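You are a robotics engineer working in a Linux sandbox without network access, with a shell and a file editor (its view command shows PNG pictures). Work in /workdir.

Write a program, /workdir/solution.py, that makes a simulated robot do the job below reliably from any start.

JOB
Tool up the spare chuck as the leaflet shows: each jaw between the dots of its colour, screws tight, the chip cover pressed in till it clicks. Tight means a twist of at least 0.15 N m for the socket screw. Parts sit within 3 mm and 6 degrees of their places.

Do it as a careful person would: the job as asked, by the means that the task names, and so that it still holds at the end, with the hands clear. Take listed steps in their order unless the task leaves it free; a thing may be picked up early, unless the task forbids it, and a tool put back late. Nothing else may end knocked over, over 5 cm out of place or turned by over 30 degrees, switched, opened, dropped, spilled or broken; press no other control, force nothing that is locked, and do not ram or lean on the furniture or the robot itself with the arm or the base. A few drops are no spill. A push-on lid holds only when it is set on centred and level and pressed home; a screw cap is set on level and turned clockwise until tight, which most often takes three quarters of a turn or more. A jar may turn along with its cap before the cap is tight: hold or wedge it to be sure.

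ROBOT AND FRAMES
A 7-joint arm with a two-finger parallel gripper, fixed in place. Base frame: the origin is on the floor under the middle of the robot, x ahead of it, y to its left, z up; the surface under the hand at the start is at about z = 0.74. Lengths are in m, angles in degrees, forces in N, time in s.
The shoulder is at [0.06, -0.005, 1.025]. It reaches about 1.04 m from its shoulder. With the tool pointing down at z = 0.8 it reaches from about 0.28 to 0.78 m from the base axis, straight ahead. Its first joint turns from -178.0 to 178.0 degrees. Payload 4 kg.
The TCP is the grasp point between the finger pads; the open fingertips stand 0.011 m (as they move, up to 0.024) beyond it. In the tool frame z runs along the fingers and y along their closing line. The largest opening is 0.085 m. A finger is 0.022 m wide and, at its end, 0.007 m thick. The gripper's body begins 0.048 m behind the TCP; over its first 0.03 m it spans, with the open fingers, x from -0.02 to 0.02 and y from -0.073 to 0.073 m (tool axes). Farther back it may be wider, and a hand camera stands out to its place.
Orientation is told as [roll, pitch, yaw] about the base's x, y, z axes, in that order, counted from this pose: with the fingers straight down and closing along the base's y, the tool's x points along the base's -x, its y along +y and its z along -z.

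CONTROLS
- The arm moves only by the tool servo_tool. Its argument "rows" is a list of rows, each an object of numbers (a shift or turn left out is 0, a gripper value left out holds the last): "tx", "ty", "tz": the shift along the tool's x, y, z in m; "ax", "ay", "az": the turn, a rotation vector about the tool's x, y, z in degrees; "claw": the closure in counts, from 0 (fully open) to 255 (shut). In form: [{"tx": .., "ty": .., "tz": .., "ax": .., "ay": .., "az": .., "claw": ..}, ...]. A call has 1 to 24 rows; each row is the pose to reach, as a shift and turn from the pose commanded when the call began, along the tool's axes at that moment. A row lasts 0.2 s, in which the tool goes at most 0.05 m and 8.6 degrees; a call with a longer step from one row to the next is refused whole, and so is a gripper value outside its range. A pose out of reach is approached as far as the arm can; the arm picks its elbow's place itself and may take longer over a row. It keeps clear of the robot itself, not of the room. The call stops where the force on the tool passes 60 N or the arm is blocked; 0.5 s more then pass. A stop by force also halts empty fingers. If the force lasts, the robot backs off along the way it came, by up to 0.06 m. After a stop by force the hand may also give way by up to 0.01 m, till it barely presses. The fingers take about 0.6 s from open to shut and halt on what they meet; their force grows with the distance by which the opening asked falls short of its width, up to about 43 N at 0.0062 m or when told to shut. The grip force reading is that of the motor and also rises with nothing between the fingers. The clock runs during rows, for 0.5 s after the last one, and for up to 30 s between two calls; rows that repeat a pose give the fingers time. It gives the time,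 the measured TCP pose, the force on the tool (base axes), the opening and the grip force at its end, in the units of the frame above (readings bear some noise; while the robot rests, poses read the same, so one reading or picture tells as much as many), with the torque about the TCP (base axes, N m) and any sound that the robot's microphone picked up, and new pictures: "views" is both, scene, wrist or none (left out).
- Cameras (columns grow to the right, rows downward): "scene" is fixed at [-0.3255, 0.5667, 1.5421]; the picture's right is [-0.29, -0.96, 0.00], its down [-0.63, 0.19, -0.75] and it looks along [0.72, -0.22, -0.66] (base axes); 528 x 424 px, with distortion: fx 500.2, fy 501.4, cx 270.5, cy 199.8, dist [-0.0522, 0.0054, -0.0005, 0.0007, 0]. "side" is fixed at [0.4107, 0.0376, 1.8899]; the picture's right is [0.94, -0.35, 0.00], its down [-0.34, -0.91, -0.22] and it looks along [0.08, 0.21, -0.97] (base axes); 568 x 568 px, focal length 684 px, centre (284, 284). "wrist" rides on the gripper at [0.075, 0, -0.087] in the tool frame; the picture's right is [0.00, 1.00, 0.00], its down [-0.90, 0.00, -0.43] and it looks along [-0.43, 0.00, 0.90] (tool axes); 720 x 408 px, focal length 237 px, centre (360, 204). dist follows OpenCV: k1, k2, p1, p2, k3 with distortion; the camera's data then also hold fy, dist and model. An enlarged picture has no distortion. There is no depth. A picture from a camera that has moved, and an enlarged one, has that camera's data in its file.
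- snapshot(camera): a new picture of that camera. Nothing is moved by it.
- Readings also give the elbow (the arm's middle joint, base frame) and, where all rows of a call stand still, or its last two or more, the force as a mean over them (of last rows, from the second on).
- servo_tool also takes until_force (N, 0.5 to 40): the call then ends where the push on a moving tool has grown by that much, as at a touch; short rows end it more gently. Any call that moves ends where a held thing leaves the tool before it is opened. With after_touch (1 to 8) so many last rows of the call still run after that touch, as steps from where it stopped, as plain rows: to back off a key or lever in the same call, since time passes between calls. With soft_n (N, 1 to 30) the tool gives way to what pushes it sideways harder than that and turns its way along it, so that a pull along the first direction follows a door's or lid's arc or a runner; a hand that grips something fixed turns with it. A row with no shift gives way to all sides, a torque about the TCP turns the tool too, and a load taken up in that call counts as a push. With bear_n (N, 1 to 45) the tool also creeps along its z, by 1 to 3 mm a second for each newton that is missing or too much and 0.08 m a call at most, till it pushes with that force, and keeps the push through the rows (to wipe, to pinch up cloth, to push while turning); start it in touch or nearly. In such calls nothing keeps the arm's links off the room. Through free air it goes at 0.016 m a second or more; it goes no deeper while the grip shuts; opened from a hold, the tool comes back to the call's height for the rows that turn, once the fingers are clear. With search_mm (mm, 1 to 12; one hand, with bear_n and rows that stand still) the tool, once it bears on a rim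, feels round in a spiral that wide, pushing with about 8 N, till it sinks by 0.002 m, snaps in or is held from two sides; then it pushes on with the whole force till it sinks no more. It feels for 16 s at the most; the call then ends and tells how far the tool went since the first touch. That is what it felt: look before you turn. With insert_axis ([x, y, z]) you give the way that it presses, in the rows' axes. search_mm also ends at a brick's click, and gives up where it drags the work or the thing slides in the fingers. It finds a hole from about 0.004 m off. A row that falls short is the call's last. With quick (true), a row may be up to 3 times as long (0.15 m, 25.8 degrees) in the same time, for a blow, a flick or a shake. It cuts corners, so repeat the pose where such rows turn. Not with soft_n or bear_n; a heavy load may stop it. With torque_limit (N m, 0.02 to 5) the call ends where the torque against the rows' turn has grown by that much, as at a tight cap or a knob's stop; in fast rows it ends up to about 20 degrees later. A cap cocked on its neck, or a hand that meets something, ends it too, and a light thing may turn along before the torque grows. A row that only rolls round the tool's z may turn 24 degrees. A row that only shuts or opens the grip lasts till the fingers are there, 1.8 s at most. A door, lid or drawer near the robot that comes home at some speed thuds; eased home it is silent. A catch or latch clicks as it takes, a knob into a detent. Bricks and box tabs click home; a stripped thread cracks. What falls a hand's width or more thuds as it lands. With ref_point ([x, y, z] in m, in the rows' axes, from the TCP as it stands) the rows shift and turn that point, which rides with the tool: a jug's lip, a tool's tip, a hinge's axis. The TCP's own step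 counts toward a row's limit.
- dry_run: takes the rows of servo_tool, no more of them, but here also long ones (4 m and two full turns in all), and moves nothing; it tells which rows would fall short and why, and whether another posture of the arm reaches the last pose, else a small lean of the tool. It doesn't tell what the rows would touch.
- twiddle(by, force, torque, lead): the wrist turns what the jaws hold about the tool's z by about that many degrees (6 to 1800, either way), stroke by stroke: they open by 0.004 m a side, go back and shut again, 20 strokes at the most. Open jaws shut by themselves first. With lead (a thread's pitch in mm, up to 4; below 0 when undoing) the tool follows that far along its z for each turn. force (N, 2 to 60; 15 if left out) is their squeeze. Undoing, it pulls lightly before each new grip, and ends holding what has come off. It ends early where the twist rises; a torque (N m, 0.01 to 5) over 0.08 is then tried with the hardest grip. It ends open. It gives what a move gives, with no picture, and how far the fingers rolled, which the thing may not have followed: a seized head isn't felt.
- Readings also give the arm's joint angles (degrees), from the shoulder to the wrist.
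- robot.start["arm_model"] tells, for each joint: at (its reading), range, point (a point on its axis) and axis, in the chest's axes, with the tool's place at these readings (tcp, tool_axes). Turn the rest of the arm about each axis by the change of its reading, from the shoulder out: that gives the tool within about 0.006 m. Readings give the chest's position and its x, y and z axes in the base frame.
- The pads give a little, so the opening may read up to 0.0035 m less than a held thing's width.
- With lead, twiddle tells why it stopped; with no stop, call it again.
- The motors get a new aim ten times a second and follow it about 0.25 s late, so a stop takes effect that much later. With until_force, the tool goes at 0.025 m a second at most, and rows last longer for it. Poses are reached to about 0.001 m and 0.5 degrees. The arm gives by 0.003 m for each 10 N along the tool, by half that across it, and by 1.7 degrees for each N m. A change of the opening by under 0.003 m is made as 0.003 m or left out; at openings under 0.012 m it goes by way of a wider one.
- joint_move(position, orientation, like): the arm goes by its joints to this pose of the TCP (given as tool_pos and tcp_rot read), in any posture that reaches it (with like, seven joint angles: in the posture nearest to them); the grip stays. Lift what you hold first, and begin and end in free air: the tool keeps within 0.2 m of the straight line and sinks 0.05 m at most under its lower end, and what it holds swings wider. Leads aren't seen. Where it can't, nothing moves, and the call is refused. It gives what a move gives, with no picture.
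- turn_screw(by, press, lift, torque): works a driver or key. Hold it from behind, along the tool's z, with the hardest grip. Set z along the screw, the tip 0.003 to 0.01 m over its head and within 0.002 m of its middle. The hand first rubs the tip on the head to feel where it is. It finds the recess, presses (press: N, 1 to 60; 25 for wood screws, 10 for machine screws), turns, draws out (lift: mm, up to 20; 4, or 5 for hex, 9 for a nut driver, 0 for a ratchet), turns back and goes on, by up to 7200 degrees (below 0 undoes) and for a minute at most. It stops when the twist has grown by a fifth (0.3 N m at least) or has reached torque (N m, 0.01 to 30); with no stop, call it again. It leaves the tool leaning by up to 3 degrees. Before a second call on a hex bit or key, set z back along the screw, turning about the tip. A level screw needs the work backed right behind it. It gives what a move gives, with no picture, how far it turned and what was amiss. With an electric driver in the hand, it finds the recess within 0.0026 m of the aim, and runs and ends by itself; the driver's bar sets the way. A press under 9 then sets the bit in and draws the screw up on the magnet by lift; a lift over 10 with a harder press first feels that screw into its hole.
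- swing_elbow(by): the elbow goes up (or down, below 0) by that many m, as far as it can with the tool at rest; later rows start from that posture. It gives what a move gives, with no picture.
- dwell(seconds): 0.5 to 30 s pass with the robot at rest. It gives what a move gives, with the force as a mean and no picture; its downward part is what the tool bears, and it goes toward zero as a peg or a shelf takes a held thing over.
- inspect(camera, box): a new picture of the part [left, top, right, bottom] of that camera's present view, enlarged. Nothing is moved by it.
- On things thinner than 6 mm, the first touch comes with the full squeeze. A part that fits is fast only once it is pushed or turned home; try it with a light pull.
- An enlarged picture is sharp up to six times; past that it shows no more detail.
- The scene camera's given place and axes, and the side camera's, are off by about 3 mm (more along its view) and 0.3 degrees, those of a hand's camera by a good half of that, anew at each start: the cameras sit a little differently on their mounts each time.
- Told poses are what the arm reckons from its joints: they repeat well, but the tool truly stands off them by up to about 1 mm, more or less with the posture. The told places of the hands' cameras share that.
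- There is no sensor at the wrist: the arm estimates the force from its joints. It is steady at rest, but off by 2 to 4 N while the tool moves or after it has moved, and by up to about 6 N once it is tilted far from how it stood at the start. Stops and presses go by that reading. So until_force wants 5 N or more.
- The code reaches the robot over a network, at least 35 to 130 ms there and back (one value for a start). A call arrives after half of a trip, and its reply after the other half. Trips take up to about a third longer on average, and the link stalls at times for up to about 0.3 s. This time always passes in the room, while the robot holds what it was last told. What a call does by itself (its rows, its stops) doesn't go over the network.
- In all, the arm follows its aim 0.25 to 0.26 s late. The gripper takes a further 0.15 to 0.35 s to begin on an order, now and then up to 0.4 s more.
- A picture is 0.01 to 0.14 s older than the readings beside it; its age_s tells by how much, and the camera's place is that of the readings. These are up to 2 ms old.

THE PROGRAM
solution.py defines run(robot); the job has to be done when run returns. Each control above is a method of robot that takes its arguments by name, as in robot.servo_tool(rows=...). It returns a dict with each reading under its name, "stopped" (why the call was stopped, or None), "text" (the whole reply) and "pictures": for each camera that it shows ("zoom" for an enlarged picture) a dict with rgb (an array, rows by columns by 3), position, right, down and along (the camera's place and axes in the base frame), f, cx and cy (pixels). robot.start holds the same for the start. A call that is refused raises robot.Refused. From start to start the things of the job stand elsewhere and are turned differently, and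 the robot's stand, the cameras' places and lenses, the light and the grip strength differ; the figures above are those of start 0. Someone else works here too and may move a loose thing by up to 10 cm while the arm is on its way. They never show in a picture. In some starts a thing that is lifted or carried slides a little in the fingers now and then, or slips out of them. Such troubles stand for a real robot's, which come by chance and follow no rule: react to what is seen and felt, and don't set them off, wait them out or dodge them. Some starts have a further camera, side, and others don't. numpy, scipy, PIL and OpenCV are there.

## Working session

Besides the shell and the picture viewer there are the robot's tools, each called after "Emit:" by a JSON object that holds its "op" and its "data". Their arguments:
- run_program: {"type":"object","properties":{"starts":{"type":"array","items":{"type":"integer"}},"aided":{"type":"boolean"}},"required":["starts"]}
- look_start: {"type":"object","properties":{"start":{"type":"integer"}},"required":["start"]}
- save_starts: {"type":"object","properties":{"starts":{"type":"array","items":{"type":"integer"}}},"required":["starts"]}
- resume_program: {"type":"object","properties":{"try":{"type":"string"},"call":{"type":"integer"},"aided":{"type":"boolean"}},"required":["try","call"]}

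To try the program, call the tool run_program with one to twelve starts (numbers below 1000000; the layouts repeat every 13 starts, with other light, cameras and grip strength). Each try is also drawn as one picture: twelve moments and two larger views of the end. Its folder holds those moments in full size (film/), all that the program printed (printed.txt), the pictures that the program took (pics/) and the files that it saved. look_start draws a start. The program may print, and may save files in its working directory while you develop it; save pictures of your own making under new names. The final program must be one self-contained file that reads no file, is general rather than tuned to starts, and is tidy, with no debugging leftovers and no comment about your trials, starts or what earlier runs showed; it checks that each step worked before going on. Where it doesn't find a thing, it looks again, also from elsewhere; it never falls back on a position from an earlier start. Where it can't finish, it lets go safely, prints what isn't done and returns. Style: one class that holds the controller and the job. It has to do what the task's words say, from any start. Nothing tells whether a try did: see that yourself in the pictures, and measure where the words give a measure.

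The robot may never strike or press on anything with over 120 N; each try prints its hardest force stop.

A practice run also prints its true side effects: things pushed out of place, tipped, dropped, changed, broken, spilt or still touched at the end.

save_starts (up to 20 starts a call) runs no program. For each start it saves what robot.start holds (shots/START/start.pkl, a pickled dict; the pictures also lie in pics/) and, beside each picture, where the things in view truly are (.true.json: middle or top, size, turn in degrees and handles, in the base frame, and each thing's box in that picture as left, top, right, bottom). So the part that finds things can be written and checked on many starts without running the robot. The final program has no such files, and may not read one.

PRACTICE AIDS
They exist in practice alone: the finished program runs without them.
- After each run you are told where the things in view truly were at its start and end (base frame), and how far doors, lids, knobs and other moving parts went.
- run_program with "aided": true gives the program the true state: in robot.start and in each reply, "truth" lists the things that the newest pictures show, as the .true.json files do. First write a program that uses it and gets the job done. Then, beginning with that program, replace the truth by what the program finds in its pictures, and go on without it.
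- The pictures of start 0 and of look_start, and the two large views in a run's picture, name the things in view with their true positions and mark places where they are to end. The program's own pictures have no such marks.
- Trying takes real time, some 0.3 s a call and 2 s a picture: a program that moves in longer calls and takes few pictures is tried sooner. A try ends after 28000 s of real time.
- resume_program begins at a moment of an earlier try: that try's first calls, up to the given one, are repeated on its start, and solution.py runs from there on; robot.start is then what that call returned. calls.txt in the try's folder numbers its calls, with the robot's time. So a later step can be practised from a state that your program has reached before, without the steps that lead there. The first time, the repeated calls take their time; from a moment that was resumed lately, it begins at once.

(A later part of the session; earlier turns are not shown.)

View /workdir/pics/x.jpg

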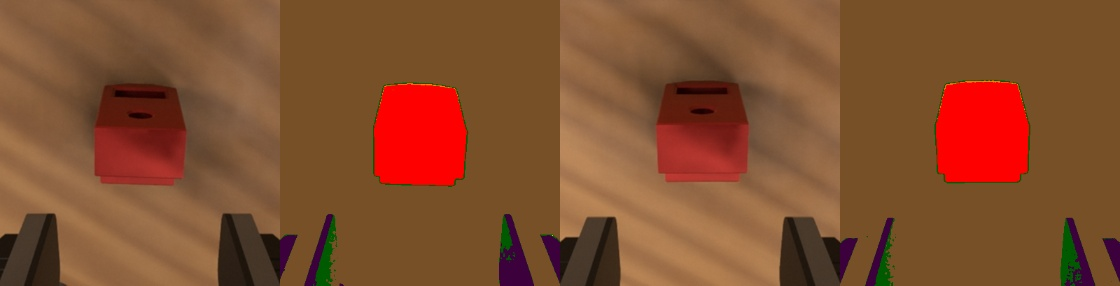

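```bash
cd /workdir && ls && wc -l src/*.py && cat src/a_geometry.py src/b_kinds.py
```

```text
base.py
build.py
c1.py
c2.py
c3.py
c4.py
colstat.py
e1.py
e2.py
e3.py
e4.py
e5.py
ed.py
exp1.py
fails.py
fit0.py
h1.py
h2.py
h3.py
h4.py
ls1.py
meas.py
mont.py
o1.txt
o2.txt
off.py
p1.py
p2.py
pics
runs
seg.sh
sh1.py
sh2.py
sh3.py
shots
sl.py
solution.py
src
src_013
src_017
src_020
src_026
src_028
start0
t1.py
t10.py
t11.py
t12.py
t13.py
t14.py
t15.py
t16.py
t2.py
t3.py
t4.py
t5.py
t6.py
t7.py
t8.py
t9.py
tl.py
tq.py
truth.py
tt.py
tw.py
tw2.py
v1.py
v2.py
v3.py
v4.py
v5.py
w1.py
z1.py
zz.py
  204 src/a_geometry.py
  107 src/b_kinds.py
  405 src/c_vision.py
  256 src/d_motion.py
  194 src/e_plan.py
  261 src/f_hands.py
  148 src/g_job.py
  191 src/z_dev.py
 1766 total
"""Tools up the spare chuck: chip cover, jaw keys, top jaws, screws and stop posts.

Things are found with the wrist camera, by colour and by fitting the edges of their shapes.
Poses are 4 x 4 matrices in metres; shapes are written down in millimetres; angles are degrees.
"""
from itertools import permutations, product
from types import SimpleNamespace as Record

import cv2
import numpy as np
from numpy.linalg import inv, norm
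from scipy.spatial import ConvexHull
from scipy.spatial.transform import Rotation

MM = 0.001
BENCH = 0.74
UP = np.array([0.0, 0.0, 1.0])


# ---------------------------------------------------------------- poses

def pose(at=(0, 0, 0), roll=0, pitch=0, yaw=0):
    matrix = np.eye(4)
    matrix[:3, :3] = Rotation.from_euler("xyz", (roll, pitch, yaw), degrees=True).as_matrix()
    matrix[:3, 3] = at
    return matrix


def twisted(shift, turn):
    """The pose of a shift and a rotation vector."""
    matrix = np.eye(4)
    matrix[:3, :3] = Rotation.from_rotvec(turn, degrees=True).as_matrix()
    matrix[:3, 3] = shift
    return matrix


def turn_of(matrix):
    return Rotation.from_matrix(matrix[:3, :3]).as_rotvec(degrees=True)


def shifted(matrix, shift):
    moved = matrix.copy()
    moved[:3, 3] += shift
    return moved


def apply(matrix, points):
    return np.asarray(points) @ matrix[:3, :3].T + matrix[:3, 3]


def heading(vector):
    return np.degrees(np.arctan2(vector[1], vector[0]))


def along(angle):
    return np.array([np.cos(np.radians(angle)), np.sin(np.radians(angle)), 0.0])


def wrapped(angle):
    return (angle + 180) % 360 - 180


def lean(matrix):
    """The angle between a frame's z axis and the vertical."""
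    return np.degrees(np.arccos(min(1.0, abs(matrix[2, 2]))))


# ---------------------------------------------------------------- shapes

def circle(radius, x=0, y=0, sides=24):
    angles = np.arange(sides) * 2 * np.pi / sides
    return np.c_[np.cos(angles), np.sin(angles)] * radius / np.cos(np.pi / sides) ** 0.7 + (x, y)


def oblong(x0, x1, half):
    return np.array([(x0, -half), (x1, -half), (x1, half), (x0, half)], float)


def ring(outline, z):
    return np.c_[outline, np.full(len(outline), z)]


def prism(outline, z0, z1, chamfer=0):
    """The corners of an upright prism over a convex, anticlockwise outline."""
    sides = np.roll(outline, -1, 0) - outline
    after = sides[:, ::-1] * (-1, 1) / norm(sides, axis=1)[:, None]
    before = np.roll(after, 1, 0)
    inner = outline + chamfer * (before + after) / (1 + (before * after).sum(1))[:, None]
    return np.vstack([ring(inner, z0), ring(outline, z0 + chamfer),
                      ring(outline, z1 - chamfer), ring(inner, z1)])


def shape(solids, marks=(), spacing=2.0):
    """A union of convex solids with flat marks on upward faces: its planes and points along its edges."""
    hulls = [ConvexHull(solid * MM) for solid in solids]
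    planes = [np.unique(hull.equations.round(7), axis=0) for hull in hulls]
    edges = [(a * MM, b * MM, UP, UP, -1) for mark in marks for a, b in zip(mark, np.roll(mark, 1, 0))]
    for index, hull in enumerate(hulls):
        for face, (corners, neighbours) in enumerate(zip(hull.simplices, hull.neighbors)):
            for opposite, other in enumerate(neighbours):
                left, right = hull.equations[[face, other], :3]
                if other > face and left @ right < 0.9999:
                    edges.append((*hull.points[np.delete(corners, opposite)], left, right, index))
    rows = []
    for a, b, left, right, index in edges:
        length = norm(b - a)
        count = max(1, round(length / (spacing * MM)))
        if length > 0.7 * MM and (length > 1.5 * MM or left @ right < 0.9 or index < 0):
            rows += [np.r_[a + (b - a) * (k + 0.5) / count, (b - a) / length, left, right, index]
                     for k in range(count)]
    rows = np.array(rows)
    for index, faces in enumerate(planes):
        height = rows[:, :3] @ faces[:, :3].T + faces[:, 3]
        buried = (height.max(1) < 1e-5) & ((height > -1e-5).sum(1) < 2)
        rows = rows[~(buried & (rows[:, 12] >= 0) & (rows[:, 12] != index))]
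    corners = [hull.points[hull.vertices] for hull in hulls]
    every = np.vstack(corners)
    centre = (every.min(0) + every.max(0)) / 2
    return Record(points=rows[:, :3], tangents=rows[:, 3:6], left=rows[:, 6:9], right=rows[:, 9:12],
                  crease=((rows[:, 6:9] * rows[:, 9:12]).sum(1) < 0.9) | (rows[:, 12] < 0),
                  planes=planes, corners=corners, every=every, middle=centre,
                  radius=norm(every - centre, axis=1).max())


def distance(form, points):
    """How far points (in the shape's frame) lie outside a shape; below zero inside it."""
    return np.min([(points @ faces[:, :3].T + faces[:, 3]).max(1) for faces in form.planes], axis=0)


def free_way(form, eyes, points, margin=0.0):
    """The share of each line from eye to point that lies before the shape, grown by the margin (in its frame)."""
    share = np.ones(len(points))
    for faces in form.planes:
        start = eyes @ faces[:, :3].T + faces[:, 3] - margin
        rate = (points - eyes) @ faces[:, :3].T
        rate[np.abs(rate) < 1e-12] = 1e-12
        when = -start / rate
        enter, leave = np.where(rate < 0, when, 0).max(1), np.where(rate >= 0, when, 1).min(1)
        share = np.where(enter < np.minimum(leave, share), enter, share)
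    return share


def upper_side(form, at):
    """Points spread over what is seen of a placed shape from straight above, short of its rim."""
    corners = apply(at, form.every)
    (x0, y0, low), (x1, y1, high) = corners.min(0), corners.max(0) + (0, 0, MM)
    tops = np.array(list(product(np.linspace(x0, x1, 18), np.linspace(y0, y1, 18), [high])))
    fall = (low - high) * UP
    share = free_way(form, apply(inv(at), tops), apply(inv(at), tops + fall), -0.8 * MM)
    return (tops + share[:, None] * fall)[share < 1] + 0.8 * MM * UP


def resting(form, roll=0, pitch=0):
    """The pose of a shape that rests, so turned, on the plane z = 0 with its middle over the origin."""
    turned = pose(roll=roll, pitch=pitch)
    x, y, _ = apply(turned, form.middle)
    return shifted(turned, (-x, -y, -apply(turned, form.every)[:, 2].min()))


def middle(part):
    return apply(part.at, part.form.middle)


def clash(part, other):
    """Whether two supposed parts stand in each other's way, so that only one can be real."""
    apart = norm(middle(part) - middle(other))
    if apart < 0.012 + 0.014 * (part.form is KEY and other.form is POST):
        return True
    return apart < 0.07 and distance(other.form, apply(inv(other.at) @ part.at, part.form.points)).min() < -2 * MM


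def chuck_shape():
    solids = [prism(circle(100, sides=48), -70, -58), prism(circle(79.5, sides=48), -60, 0, 1)]
    marks = [ring(circle(18.9), 0)]
    for angle in (0, 120, 240):
        station = pose(yaw=angle)
        solids.append(apply(station, prism(oblong(24, 81.8, 15), -8, 10)))
        marks += [apply(station, mark) for mark in (
            ring(oblong(32.9, 47.1, 11), 10), ring(circle(4.7, 66, 0, 12), 10),
            ring(circle(6.5, 64, 25, 16), 0), ring(circle(6.5, 64, -25, 16), 0),
            ring(circle(5.7, *60 * along(60)[:2], 16), 0))]
    return shape(solids, marks, spacing=4)


def jaw_shape():
    def outline(back):
        return np.array([(-40, -5), (-35, -15), (back, -15), (back, 15), (-35, 15), (-40, 5)])
    return shape([prism(outline(14), 0, 18, 0.7), prism(outline(-16), 0, 36, 0.7)], [ring(circle(5.1, sides=16), 18)])


HOLDER_HOLES = [(x, y) for x in (-52, 0, 52) for y in (-30, 30)]
CHUCK = chuck_shape()
HOLDER = shape([prism(oblong(-75, 75, 52), 0, 20)], [ring(circle(5.3, x, y, 10), 20) for x, y in HOLDER_HOLES], 5)
HEX_KEY = shape([prism(oblong(-45, 45, 40), 0, 40), prism(circle(3.5, sides=6), 40, 102),
                 prism(circle(38, sides=12), 102, 120)], spacing=5)  # with room for the handle at any turn
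LEAFLET = shape([np.array([(x, y, z) for x in (-210, 210) for y, z in ((0, 0), (134, 265), (193, 0))], float)],
                spacing=10)
COVER = shape([prism(circle(18, sides=32), 0, 8), prism(circle(21, sides=32), 7.2, 10.5, 0.8),
               prism(circle(8), 8, 30, 1.4)])
KEY = shape([prism(oblong(-6, 6, 10), 0, 16, 0.95)], spacing=1.5)
JAW = jaw_shape()
SCREW = shape([prism(circle(3.7, sides=16), 0, 27, 1.2), prism(circle(6.5), 25, 33, 0.4)],
              [ring(circle(3.6, sides=12), 33)])
POST = shape([prism(circle(5), 0, 14, 0.8), prism(circle(8), 12, 51, 1)])

# A kind of part: its shape and colour; the turns (roll, pitch) in which it can rest, the usual one first;
# the turns that leave it the same; its seat at a station of the chuck; how far it slides in and how much of
# that it may drop (mm); and its grips. A grip is the axis pinched (None: any across z), the width, two corners
# of the face that the pads meet, and how far the fingertips may pass the nearest point of that face (mm).
ANY_YAW = [(0, 0, yaw) for yaw in range(0, 360, 15)]
JAW_TRAITS = dict(
    form=JAW, rests=((0, 0), (90, 0), (-90, 0), (0, 90), (180, 0), (180, 31)), same=[(0, 0, 0)],
    seat=pose((0.066, 0, 0.01)), stroke=9, drop=0,
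    grips=((1, 30, (-28, 0, 2), (-16, 0, 36), (25, 18, 12)), (0, 24, (-28, -5, 19), (-28, 5, 36), (14, 10)),
           (0, 54, (-13, -5, 0), (-13, 5, 18), (13, 9)), (1, 30, (-20, 0, 0), (12, 0, 18), (15, 10)),
           (2, 18, (-14, -15, 9), (10, 15, 9), (16, 10))))
KINDS = {
    "chip cover": Record(
        form=COVER, colour="dark", rests=((0, 0), (180, 0), (0, 125)), same=ANY_YAW,
        seat=pose((0, 0, -0.008)), stroke=8, drop=0,
        grips=((None, 16, (0, 0, 16), (0, 0, 29), (13, 9)), (None, 42, (0, 0, 7.5), (0, 0, 10), (10, 7)))),
    "jaw key": Record(
        form=KEY, colour="grey", rests=((0, 0), (90, 0), (0, 90)), same=list(product((0, 180), (0,), (0, 180))),
        seat=pose((0.04, 0, 0.003)), stroke=7, drop=0,
        grips=((1, 20, (-5, 0, 1), (5, 0, 15), (6.5, 5, 9)), (0, 12, (0, -9, 1), (0, 9, 15), (6.5, 5, 9)),
               (2, 16, (-5, -9, 8), (5, 9, 8), (8, 6)))),
    "red jaw": Record(colour="red", **JAW_TRAITS),
    "blue jaw": Record(colour="blue", **JAW_TRAITS),
    "yellow jaw": Record(colour="yellow", **JAW_TRAITS),
    "screw": Record(
        form=SCREW, colour="dark", rests=((0, 83), (180, 0), (0, 0)), same=ANY_YAW,
        seat=pose((0.066, 0, 0.0095)), stroke=18.5, drop=9,
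        grips=((None, 14, (0, 0, 23), (0, 0, 30), (7, 5)), (2, 33, (-2, -2, 16.5), (2, 2, 16.5), (8, 6)),
               (None, 7.4, (0, 0, 2), (0, 0, 12), (12, 8)))),
    "stop post": Record(
        form=POST, colour="yellow", rests=((0, 0), (0, 90), (180, 0)), same=ANY_YAW,
        seat=pose((0.03, 0.052, -0.012)), stroke=12, drop=3,
        grips=((None, 16, (0, 0, 26), (0, 0, 50), (22, 16, 11)), (2, 51, (-3, -3, 25.5), (3, 3, 25.5), (9, 7)),
               (None, 16, (0, 0, 13), (0, 0, 30), (14, 9)))),
}
TILTS = (0, 7, -7, 14, -14, 22, -22, 32, -32, 42, -42, 52, -52, 62, -62)
EASY = 155  # a grasp that costs more is taken only if there is no easy detour
TIGHT = 0.15  # N m
THREAD = 0.0065  # how far a screw runs down
SWING, HEAD_ROOM = 26, 0.019  # a stroke on a screw goes this far to each side, and back at this opening
# The tries at a screw: the fingertips' height over the jaw (mm), and by how much the twist must pass TIGHT.
TWIST_TRIES = ((3.6, 0.05), (4.0, 0.03), (4.3, 0.01), (3.0, 0), (3.7, 0), (4.6, 0))
WOOD = np.array([0.28, -0.38, 4.75])  # the bench's colour: log of red / green, of blue / green and of green


# ---------------------------------------------------------------- the hand

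FULL_OPENING = 0.0851
PAD = 0.011  # half the width of a finger
TOOL_DOWN = pose(pitch=180)
CAMERA_MOUNT = pose((0.075, 0, -0.087), pitch=-25.5) @ pose(yaw=90)
CAMERA_FOCAL, CAMERA_SIZE = 237.0, np.array([720, 408])


def fingertip(opening):
    """How far the fingertips stand beyond the TCP at this opening."""
    return 0.011 + 0.93 * (np.sqrt(0.057 ** 2 - (opening / 2 - 0.005) ** 2) - 0.043)


def claw(opening):
    return int(np.clip(round(255 * (1 - opening / FULL_OPENING)), 0, 255))


def hand_boxes(opening, tip=None):
    """The hand as boxes (low corner, high corner) in the tool frame; the first six are the fingers."""
    y, z = opening / 2 / MM, (tip or fingertip(opening)) / MM
    finger = [((-11, y, z - 38), (11, y + 7, z)), ((-11, y + 7, z - 45), (11, y + 14, z - 7)),
              ((-19, y, z - 60), (19, y + 33, z - 37))]
    mirrored = [((lo[0], -hi[1], lo[2]), (hi[0], -lo[1], hi[2])) for lo, hi in finger]
    body = [((-20, -73, -110), (20, 73, z - 60)), ((-54, -42, -127), (40, 42, -78)),
            ((0, -46, -175), (98, 46, -80)), ((-48, -48, -380), (48, 48, -120))]
    return np.array(finger + mirrored + body) * MM


def box_corners(boxes):
    picks = np.indices((2, 2, 2)).reshape(3, -1).T
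    return boxes[:, picks, np.arange(3)]


def finger_shape(opening):
    """The fingers, as far as needed to tell what they hide."""
    boxes = hand_boxes(opening)[:6]
    planes = [np.vstack([np.c_[-np.eye(3), lo], np.c_[np.eye(3), -hi]]) for lo, hi in boxes]
    return Record(planes=planes, corners=list(box_corners(boxes)), middle=np.zeros(3), radius=0.1)


class ChuckSetter:
    """Drives the arm and does the job. A step that goes wrong raises RuntimeError and is tried again."""

    def __init__(self, robot):
        self.robot = robot
        self.reply = self.tool = self.commanded = None
        self.read(robot.start)
        model = robot.start["arm_model"]
        shoulder, elbow, wrist = np.array(model["point"])[[1, 3, 5]]
        self.shoulder = shoulder @ np.array(robot.start["chest axes"]) + robot.start["chest position"]
        self.links = norm(elbow - shoulder), norm(wrist - elbow), norm(model["tcp"] - wrist)
        self.mount = CAMERA_MOUNT
        self.wood = WOOD
        self.bench = BENCH
        self.chuck = self.stations = None
        self.fixtures, self.spots, self.steps, self.loose = [], [], [], []
        self.bare_views = []  # pictures of the chuck with nothing on it
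        self.held = None
        self.missing = {}  # for a kind of part, the point where one was last
        self.failed = []  # tool poses from which a pick did not work
```

```bash
cd /workdir && cat src/c_vision.py
```

```text
    # ------------------------------------------------------------ pictures

    def develop(self, picture, tool, opening):
        """A picture with the hand's pose, prepared for finding edges and colours."""
        rgb = picture["rgb"].astype(np.float32)
        red, green, blue = cv2.split(np.log(cv2.GaussianBlur(rgb, (0, 0), 0.8) + 6))
        tone = np.dstack([red - green, blue - green, green])
        sample = tone[::4, ::4]
        woody = (np.abs(sample[..., :2] - self.wood[:2]) < (0.08, 0.11)).all(2)
        wood = np.median(sample[woody], axis=0) if woody.mean() > 0.2 else self.wood
        if self.chuck is None:
            self.wood = wood
        u, v, light = cv2.split((tone - wood).astype(np.float32))
        neutral = (v > 0.2) & (v < 0.5) & (u < -0.08)
        colours = {
            "red": (u > 0.3) & (u + v > 0.28),
            "orange": (u > 0.27) & (u + v < 0.28),
            "blue": (v > 0.5) & (u < -0.3),
            "yellow": ((v < -0.24) & (u < 0.27)) | ((u + 0.5 * v < -0.15) & (v < 0.24) & (light > 0.2)),
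            "dark": (neutral & (light < -0.1)) | ((light < -1.0) & (np.abs(v - 0.2) < 0.35) & (u < 0.25)),
            "grey": neutral & (light > -0.25),
            "wood": (np.abs(u + 0.4 * v) < 0.08) & (np.abs(v) < 0.19) & (light > -0.9),
            "paper": (v > 0.12) & (u < -0.1) & (light > 0.2),
        }
        return Record(tool=tool, fingers=(finger_shape(opening), tool), colours=colours, focal=picture["f"],
                      centre=np.array([picture["cx"], picture["cy"]]) - 0.5, size=np.array(rgb.shape[1::-1]),
                      soft=cv2.GaussianBlur(np.sqrt(rgb), (0, 0), 0.9))

    def eye(self, view):
        return (view.tool @ self.mount)[:3, 3]

    def project(self, view, points):
        local = apply(inv(view.tool @ self.mount), points)
        return local[..., :2] / np.maximum(local[..., 2:], 0.01) * view.focal + view.centre

    def locate(self, view, pixel, height):
        """The point at this height that a pixel shows."""
        camera = view.tool @ self.mount
        ray = camera[:3, :3] @ np.r_[(pixel - view.centre) / view.focal, 1]
        return camera[:3, 3] + ray * (height - camera[2, 3]) / min(ray[2], -0.05)

    def in_sight(self, view, points, blockers=()):
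        """Which points lie in the picture, with neither a finger nor one of the blockers in front."""
        pixels = self.project(view, points)
        seen = ((pixels > 3) & (pixels < view.size - 4)).all(1)
        eye = self.eye(view)
        for form, at in (view.fingers, *blockers):
            back = inv(at)
            seen[seen] = free_way(form, apply(back, eye), apply(back, points[seen]), 0.7 * MM) == 1
        return seen

    def silhouette(self, view, things, grow=0):
        """The mask of the pixels that some placed shapes cover."""
        mask = np.zeros(view.size[::-1], np.uint8)
        for form, at in things:
            for corners in form.corners:
                pixels = self.project(view, apply(at, corners)).clip(-9000, 9000)
                hull = cv2.convexHull(pixels.round().astype(np.int32))
                cv2.fillConvexPoly(mask, hull, 1)
                if grow:
                    cv2.polylines(mask, [hull], True, 1, 2 * grow)
        return mask > 0

    def colour_share(self, views, part, at, blockers):
        """How much of the upper side of a part, so placed, these pictures show in its colour."""
        points, hits = upper_side(part.form, at), [np.zeros(0)]
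        for view in views:
            columns, rows = self.project(view, points[self.in_sight(view, points, blockers)]).round().astype(int).T
            hits.append(view.colours[KINDS[part.kind].colour][rows, columns])
        hits = np.concatenate(hits)
        return hits.mean() if len(hits) else 0.0

    # ------------------------------------------------------------ fitting shapes to edges

    def outline(self, view, form, at, blockers=()):
        """Points on the visible edges of a placed shape, and the edges' directions."""
        eye = apply(inv(at), self.eye(view))
        sight = eye - form.points
        left, right = (sight * form.left).sum(1) > 0, (sight * form.right).sum(1) > 0
        keep = (left != right) | (left & form.crease)
        keep[keep] = free_way(form, eye, form.points[keep], -0.15 * MM) == 1
        keep[keep] = self.in_sight(view, apply(at, form.points[keep]), blockers)
        return apply(at, form.points[keep]), form.tangents[keep] @ at[:3, :3].T

    def probe(self, view, form, at, axes, blockers):
        """Edge pixels, their normals, and how they move with the shape (6) and the camera mount (6)."""
        points, tangents = self.outline(view, form, at, blockers)
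        pixels = self.project(view, points)
        runs = self.project(view, points + 1e-4 * tangents) - pixels
        normals = runs[:, ::-1] * (1, -1) / np.maximum(norm(runs, axis=1), 1e-9)[:, None]
        slope = np.stack([((self.project(view, points + 1e-5 * axis) - pixels) * normals).sum(1) / 1e-5
                          for axis in np.eye(3)], 1)
        columns = []
        for frame, sign in ((axes, 1), (view.tool @ self.mount, -1)):
            moment = np.radians(np.cross(points - frame[:3, 3], slope))
            columns += [sign * slope @ frame[:3, :3], sign * moment @ frame[:3, :3]]
        return pixels, normals, np.hstack(columns)

    @staticmethod
    def contrast(view, pixels, normals, offsets):
        """The picture's contrast across each edge, at these offsets along its normal."""
        step = offsets[1] - offsets[0]
        offsets = np.r_[offsets[0] - step, offsets, offsets[-1] + step]
        line = pixels[:, None] + offsets[:, None] * normals[:, None]
        side = normals[:, None, ::-1] * (1.2, -1.2)
        values = sum(cv2.remap(view.soft, (line + k * side).astype(np.float32), None, cv2.INTER_LINEAR,
                               borderMode=cv2.BORDER_REPLICATE) for k in (-1, 0, 1)) / 3
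        return norm(values[:, 2:] - values[:, :-2], axis=2)

    def fit(self, views, form, guess, slack, axes=None, blockers=(), calibrate=False):
        """Moves a shape until its edges lie on those of the pictures.

        slack tells how unsure the guess is, along (mm) and about (degrees) the axes, which are upright
        and through the shape's middle unless given. Returns the pose and the share of its edges found.
        """
        axes = pose(apply(guess, form.middle)) if axes is None else axes
        mount_slack = (2, 2, 2, 0.3, 0.3, 0.3) if calibrate else (0,) * 6
        sigma = np.r_[slack, mount_slack] * np.tile(np.repeat((MM, 1), 3), 2)
        mount, state, share = self.mount, np.zeros(12), 0.0
        at = guess
        for scale, span in ((1, 0), (0.3, 0), (0, 3), (0, 2), (0, 1.5)):
            probes = [(view, *self.probe(view, form, at, axes, blockers)) for view in views]
            probes = [probe for probe in probes if len(probe[1])]
            if sum(len(probe[1]) for probe in probes) < 12:
                break
            slopes = np.vstack([probe[3] for probe in probes]) * sigma
            span = span or np.clip(2.5 * scale * np.sqrt((slopes ** 2).sum(1).mean()), 3, 80)
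            offsets = np.linspace(-span, span, 2 * int(min(2 * span, 24)) + 1)
            strength = np.vstack([self.contrast(*probe[:3], offsets) for probe in probes])
            if scale:
                state += self.vote(slopes, offsets, strength, scale, state)
            else:
                change, share = self.adjust(slopes, offsets, strength, state)
                state += change
            move = state * sigma
            at = axes @ twisted(move[:3], move[3:6]) @ inv(axes) @ guess
            self.mount = mount @ twisted(move[6:9], move[9:])
        return at, share

    @staticmethod
    def vote(slopes, offsets, strength, scale, state):
        """Of many trial moves, the one that brings the most edge points onto contrast."""
        some = slice(None, None, 1 + len(slopes) // 300)
        merit = cv2.GaussianBlur((strength / (strength + 0.6))[some], (9, 1), 1.5)
        merit = np.pad(merit, ((0, 0), (1, 1)), constant_values=np.median(merit))
        trials = np.random.default_rng(0).normal(size=(1200, 12)) * np.linspace(0, 1.3 * scale, 1200)[:, None] ** 0.5
        trials *= (scale / 1.3) ** 0.5 * slopes.any(0)
        index = np.rint((slopes[some] @ trials.T - offsets[0]) / (offsets[1] - offsets[0])).astype(int)
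        score = np.take_along_axis(merit, index.clip(-1, len(offsets)) + 1, 1).mean(0)
        return trials[np.argmax(score - 0.003 * ((trials + state) ** 2).sum(1))]

    @staticmethod
    def adjust(slopes, offsets, strength, state):
        """The least-squares move onto the nearest contrast peaks, and the share of points that fit it."""
        rows = np.arange(len(slopes))
        peak = np.argmax((strength * np.exp(-0.5 * (offsets / offsets[-1]) ** 2))[:, 1:-1], 1) + 1
        before, top, after = (strength[rows, peak + k] for k in (-1, 0, 1))
        found = (top > 0.1) & (top >= before) & (top >= after)
        error = offsets[peak] + 0.25 * ((before - after) / np.minimum(before - 2 * top + after, -1e-6)).clip(-1, 1)
        change = np.zeros(12)
        for _ in range(4):
            weight = found * top / (top + 0.2) / (1 + ((error - slopes @ change) / (0.3 * offsets[-1])) ** 2)
            weighted = slopes.T * weight * 0.3
            change = np.linalg.solve(weighted @ slopes + np.eye(12), weighted @ error - state)
        return change, np.mean(found & (np.abs(error - slopes @ change) < 1))

    # ------------------------------------------------------------ finding the fixed things

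    @staticmethod
    def blobs(mask):
        """Area, centre and box (left, top, width, height) of each patch in a mask."""
        _, _, stats, centres = cv2.connectedComponentsWithStats(mask.astype(np.uint8), connectivity=4)
        return [(stat[4], centre, stat[:4]) for stat, centre in zip(stats[1:], centres[1:]) if stat[4] >= 12]

    def dot_pairs(self, view):
        """For each pair of like dots: its colour, and the chuck's centre and station angle that it suggests."""
        pairs = []
        for colour in ("red", "blue", "yellow"):
            dots = []
            for area, pixel, _ in self.blobs(view.colours[colour]):
                dot = self.locate(view, pixel, self.bench + 0.07)
                if 0.005 < np.sqrt(area) * norm(dot - self.eye(view)) / view.focal < 0.018:
                    dots.append(dot)
            for first, second in permutations(dots, 2):
                if abs(norm(second - first) - 0.05) < 0.004:
                    angle = heading(second - first) - 90
                    pairs.append((colour, (first + second) / 2 - 0.064 * along(angle), angle))
        return pairs

    def spot_chuck(self, views):
        """The chuck's pose and the angle of each colour's station on it, or None."""
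        pairs = [pair for view in views for pair in self.dot_pairs(view)]
        for _, centre, angle in pairs:
            stations = {colour: 120 * round(wrapped(turn - angle) / 120) for colour, other, turn in pairs
                        if norm(other - centre) < 0.015 and abs(wrapped(3 * (turn - angle))) < 25}
            if len(set(stations.values())) == 3:
                at, share = self.fit(views, CHUCK, pose(centre, yaw=angle), (4, 4, 0, 0, 0, 3))
                if share > 0.15:
                    return at, stations
        return None

    def chart(self, views, colour, height):
        """Outlines of the patches of the plane at this height that most pictures show in this colour."""
        steps = np.arange(-0.55, 0.55, 0.003)
        cells = np.dstack([*np.meshgrid(steps, steps), np.zeros((len(steps),) * 2)]) + (*self.chuck[:2, 3], height)
        total, seen = np.zeros((2, *cells.shape[:2]))
        for view in views:
            layer = view.colours[colour].astype(np.uint8)
            layer[self.silhouette(view, [(CHUCK, self.chuck)], 3)] = 0
            layer[self.silhouette(view, [view.fingers], 3) | view.colours["orange"]] = 2
            value = cv2.remap(layer, self.project(view, cells).astype(np.float32), None, cv2.INTER_NEAREST,
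                              borderValue=2)
            total += value == 1
            seen += value < 2
        mask = cv2.morphologyEx((total > 0.6 * seen).astype(np.uint8), cv2.MORPH_OPEN, np.ones((2, 2)))
        contours = cv2.findContours(mask, cv2.RETR_EXTERNAL, cv2.CHAIN_APPROX_NONE)[0]
        return [cells[line[:, 0, 1], line[:, 0, 0], :2].astype(np.float32) for line in contours if len(line) > 50]

    def best_fit(self, views, form, guesses, slack):
        """The best fit from several guesses, as a list that is empty if there is no fair one."""
        fits = [self.fit(views, form, guess, slack, blockers=[(CHUCK, self.chuck)]) for guess in guesses]
        return [(form, at) for at, share in sorted(fits, key=lambda fit: -fit[1])[:1] if share > 0.1]

    def find_fixtures(self, views):
        """The parts holder, the hex key in its holder and the leaflet, as placed shapes."""
        fixtures = []
        for form, height, size in ((HOLDER, 0.02, (0.104, 0.15)), (HEX_KEY, 0.04, (0.08, 0.09))):
            guesses = []
            for patch in self.chart(views, "blue", self.bench + height):
                centre, sides, angle = cv2.minAreaRect(patch)
                if np.abs(np.sort(sides) - size).max() < 0.03:
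                    guesses += [pose((*centre, self.bench), yaw=angle + turn) for turn in (0, 90)]
            fixtures += self.best_fit(views, form, guesses, (5, 5, 0, 0, 0, 4))
        patches = [patch for patch in self.chart(views, "paper", self.bench) if norm(np.ptp(patch, axis=0)) > 0.1]
        guesses = []
        if patches:
            hull = cv2.convexHull(np.vstack(patches))
            hull = cv2.approxPolyDP(hull, 0.008, True)[:, 0].astype(float)
            for first, second in zip(hull, np.roll(hull, 1, 0)):
                yaw = heading(second - first) + 180
                if norm(second - first) > 0.15 and apply(inv(pose((*first, 0), yaw=yaw)), self.chuck[:3, 3])[1] < 0:
                    guesses += [pose((*end, self.bench), yaw=yaw) @ pose((side * 0.21, 0, 0))
                                for end, side in ((first, -1), (second, 1))]
        return fixtures + self.best_fit(views, LEAFLET, guesses, (8, 4, 0, 0, 0, 2))

    def find_spots(self, views):
        """Points on the open bench, within easy reach, where a part may be set down."""
        disc = np.vstack([ring(circle(radius, sides=12), 0) for radius in (15, 30, 50)]) * MM
        spots, centre = [], heading(self.chuck[:3, 3] - self.shoulder)
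        for radius, turn in product((0.42, 0.47, 0.52, 0.57, 0.62), range(-60, 61, 5)):
            spot = np.r_[self.shoulder[:2], self.bench] + radius * along(centre + turn)
            bare = np.zeros(len(disc), bool)
            for view in views:
                seen = self.in_sight(view, spot + disc)
                columns, rows = self.project(view, spot + disc[seen]).round().astype(int).T
                bare[seen] |= view.colours["wood"][rows, columns]
            if bare.all():
                spots.append(spot)
        return spots

    # ------------------------------------------------------------ finding the parts

    def placings(self, view, kind, signed, box, floor, rest):
        """Where in the box a part so resting covers a mask best: one placing, and one turned well away from it."""
        form, half = KINDS[kind].form, 22
        rested = resting(form, *rest)
        pixel = box[:2] + (box[2:] - 1) / 2
        height = floor + apply(rested, form.middle)[2]
        spot = self.locate(view, pixel, height)
        reach = np.ptp(self.project(view, spot + form.radius * np.vstack([np.eye(3), -np.eye(3)])), axis=0).max() / 2
        scale = min(1.5, 16 / reach)
        size = (box[2:] * scale / 2).astype(int) + half + 4
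        patch = cv2.warpAffine(signed, np.c_[np.eye(2) * scale, size - pixel * scale], tuple(2 * size + 1))
        solids = [apply(rested, corners) for corners in form.corners]
        if form is KEY:  # its sides mirror the bench: only the upper face is grey
            solids = [corners[corners[:, 2] > corners[:, 2].max() - MM] for corners in solids]
        results = []
        for yaw in range(0, 1 if KINDS[kind].same is ANY_YAW and lean(rested) < 1 else 180 if form is KEY else 360, 15):
            at = pose((*spot[:2], floor), yaw=yaw)
            inside = np.zeros((2 * half + 1,) * 2, np.uint8)
            for corners in solids:
                pixels = (self.project(view, apply(at, corners)) - pixel) * scale + half
                cv2.fillConvexPoly(inside, cv2.convexHull(np.rint(pixels * 16).astype(np.int32)), 1, shift=4)
            rim = cv2.dilate(inside, np.ones((5, 5))) - inside
            kernel = (inside / max(1, inside.sum()) - rim / max(1, rim.sum())).astype(np.float32) / 2
            _, match, _, corner = cv2.minMaxLoc(cv2.matchTemplate(patch, kernel, cv2.TM_CCORR))
            results.append((match, yaw, at, pixel + (np.array(corner) + half - size) / scale))
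        results.sort(key=lambda result: -result[0])
        others = [result for result in results if abs(wrapped(result[1] - results[0][1])) > 60]
        return [Record(kind=kind, form=form, match=match, usual=rest in KINDS[kind].rests[:1], rough=False,
                       at=shifted(at @ rested, self.locate(view, centre, height) - spot))
                for match, _, at, centre in results[:1] + others[:1]]

    def holder_holes(self):
        """The bottoms of the parts holder's holes."""
        return [apply(at, (x * MM, y * MM, 0.006)) for form, at in self.fixtures if form is HOLDER
                for x, y in HOLDER_HOLES]

    def holder_hole(self, point, within):
        return next((hole for hole in self.holder_holes() if norm((hole - point)[:2]) < within), None)

    def explain(self, view, colour, signed, box, blockers):
        """The part that explains a patch of colour best, or None."""
        spot = self.locate(view, box[:2] + box[2:] / 2, self.bench + 0.03)
        hole = self.holder_hole(spot, 0.014)
        raised = any(form is HOLDER and distance(form, apply(inv(at), [spot - 0.02 * UP]))[0] < 0
                     for form, at in self.fixtures)
        options = [option for kind, traits in KINDS.items() if traits.colour == colour for rest in traits.rests
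                   for option in self.placings(view, kind, signed, box, self.bench + 0.02 * raised, rest)]
        if colour == "dark" and hole is not None:
            options = [option for option in options if option.usual]
            for option in self.placings(view, "screw", signed, box, hole[2], (0, 0)):
                option.at, option.match = pose(hole), option.match + 0.2
                options.append(option)
        options.sort(key=lambda option: -option.match - 0.1 * option.usual)
        parts = [option for option in options[:5] if option.match > max(0.5, options[0].match - 0.15)
                 and self.confirm(view, option, blockers)]
        return max(parts, key=lambda part: part.score, default=None)

    def confirm(self, view, part, blockers):
        """Fits a supposed part to the picture's edges and scores it; false if it cannot be there."""
        points = apply(part.at, part.form.points[::4])
        depth = min(distance(form, apply(inv(at), points)).min() for form, at in blockers)
        if depth < -0.005 and self.holder_hole(part.at[:3, 3], 0.001) is None:
            return False
        if self.in_sight(view, points, blockers).mean() < 0.45:
            return False
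        part.at, part.share = self.fit([view], part.form, part.at, (1.5, 1.5, 0, 0, 0, 5), blockers=blockers)
        part.score = part.match + part.share + 0.12 * part.usual
        return part.share > 0.2 and part.score > 1.0

    def detect(self, view):
        """All loose parts that a picture shows."""
        blockers = self.obstacles(loose=False) + [(part.form, part.at) for part in self.loose if part.rough]
        covered = self.silhouette(view, [view.fingers, *(thing for thing in blockers if thing[0] is not HOLDER)], 2)
        holder = self.silhouette(view, [thing for thing in blockers if thing[0] is HOLDER], 3)
        drab = ((view.colours["dark"] | view.colours["grey"]) & ~covered).astype(np.uint8)
        _, labels, stats, centres = cv2.connectedComponentsWithStats(drab, connectivity=4)
        floor = np.array([self.patch_width(view, stat[4], centre) > 0.07 for stat, centre in zip(stats, centres)])
        floor = cv2.dilate(floor[labels] * drab, np.ones((5, 5))) > 0
        ground = view.colours["wood"] | (view.colours["blue"] & holder)
        parts = []
        for colour in ("red", "blue", "yellow", "dark", "grey"):
            mask = view.colours[colour]
            masked = mask & (covered | floor | (holder & (colour == "blue")))
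            if colour == "grey":
                masked |= mask & self.silhouette(view, [(part.form, part.at) for part in parts], 2)
            tried = set()
            while True:
                signed = np.where(mask, ~masked, -1.0 * ground).astype(np.float32)
                boxes = [box for area, pixel, box in self.blobs(mask & ~masked)
                         if 0.007 < self.patch_width(view, area, pixel) < 0.08 and tuple(box) not in tried]
                tried |= {tuple(box) for box in boxes}
                fresh = [part for box in boxes if (part := self.explain(view, colour, signed, box, blockers))]
                if not fresh:
                    break
                masked |= self.silhouette(view, [(part.form, part.at) for part in fresh], 3) & mask
                parts += fresh
        return [part for part in parts if norm(part.at[:2, 3] - self.shoulder[:2]) < 1.0]

    def patch_width(self, view, area, pixel):
        """The side of the square, on the bench, that covers as many pixels."""
        spot = self.locate(view, pixel, self.bench + 0.015)
        return np.sqrt(area) * apply(inv(view.tool @ self.mount), spot)[2] / view.focal

    def newcomers(self, view, before):
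        """The mask of unknown things that have come onto the chuck since an earlier picture from the same place."""
        square = apply(self.chuck, ring(circle(80, sides=4), 0) * MM)
        warp = cv2.getPerspectiveTransform(*(self.project(one, square).astype(np.float32) for one in (before, view)))
        old = cv2.warpPerspective(before.soft, warp, view.size.tolist(), borderMode=cv2.BORDER_REPLICATE)
        now, then = (norm(np.dstack(np.gradient(soft, axis=(0, 1))), axis=2) for soft in (view.soft, old))
        fresh = now - 1.3 * cv2.dilate(then, np.ones((5, 5))) > 0.22
        fresh &= ~self.silhouette(view, [view.fingers, *self.obstacles()[1:]], 4)
        fresh = cv2.morphologyEx(fresh.astype(np.uint8), cv2.MORPH_CLOSE, np.ones((9, 9)))
        for line in cv2.findContours(fresh, cv2.RETR_EXTERNAL, cv2.CHAIN_APPROX_SIMPLE)[0]:
            cv2.fillConvexPoly(fresh, cv2.convexHull(line), 1)
        return fresh.astype(np.float32)

    def strays(self, kind, views):
        """A part that lies on or against the chuck, in a list: its shape is fitted where things are new."""
        form, things = KINDS[kind].form, self.obstacles()
        tops = apply(self.chuck, np.mgrid[-120:121:2, -120:121:2, 80:81].reshape(3, -1).T * MM)
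        fall = (self.bench - tops[0, 2]) * UP
        share = np.min([free_way(one, apply(inv(at), tops), apply(inv(at), tops + fall)) for one, at in things], 0)
        floor = (tops + share[:, None] * fall).reshape(121, 121, 3)
        news = sum(cv2.remap(self.newcomers(view, before), self.project(view, floor + 0.012 * UP).astype(np.float32),
                             None, cv2.INTER_LINEAR) for view, before in zip(views, self.bare_views))
        news, high = cv2.GaussianBlur(news, (0, 0), form.radius / MM / 5), floor[..., 2] > self.bench + 0.05
        spots = [floor[level][news[level].argmax()] for level in (high, ~high) if news[level].max() > 1.2]
        fits = [(pose(spot, yaw=yaw) @ resting(form, *rest), 0) for spot in spots for rest in KINDS[kind].rests
                for yaw in range(0, 1 if KINDS[kind].same is ANY_YAW and rest[1] == 0 else 360, 30)]

        def merit(fit):
            return fit[1] * np.mean([self.in_sight(view, apply(fit[0], form.every), things) for view in views]) ** 0.5
        for slack in ((4, 4, 4, 8, 8, 12), (3, 3, 4, 12, 12, 8), (2, 2, 2, 6, 6, 6)):
            fits = sorted((self.fit(views, form, at, slack, blockers=things) for at, _ in fits), key=merit)[::-1][:6]
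        self.dbg = (fits or [(np.eye(4), 0)])[0][0], [news[high].max(), news[~high].max(), *(fit[1] for fit in fits[:1])]
        return [Record(kind=kind, form=form, at=at, score=share, rough=True) for at, share in fits[:1] if share > 0.15]

    def obstacles(self, loose=True, but=None):
        """The placed shapes on the bench."""
        parts = self.fitted() + (self.loose if loose else [])
        fixed = [] if self.chuck is None else [(CHUCK, self.chuck), *self.fixtures]
        return fixed + [(part.form, part.at) for part in parts if part is not but]
```

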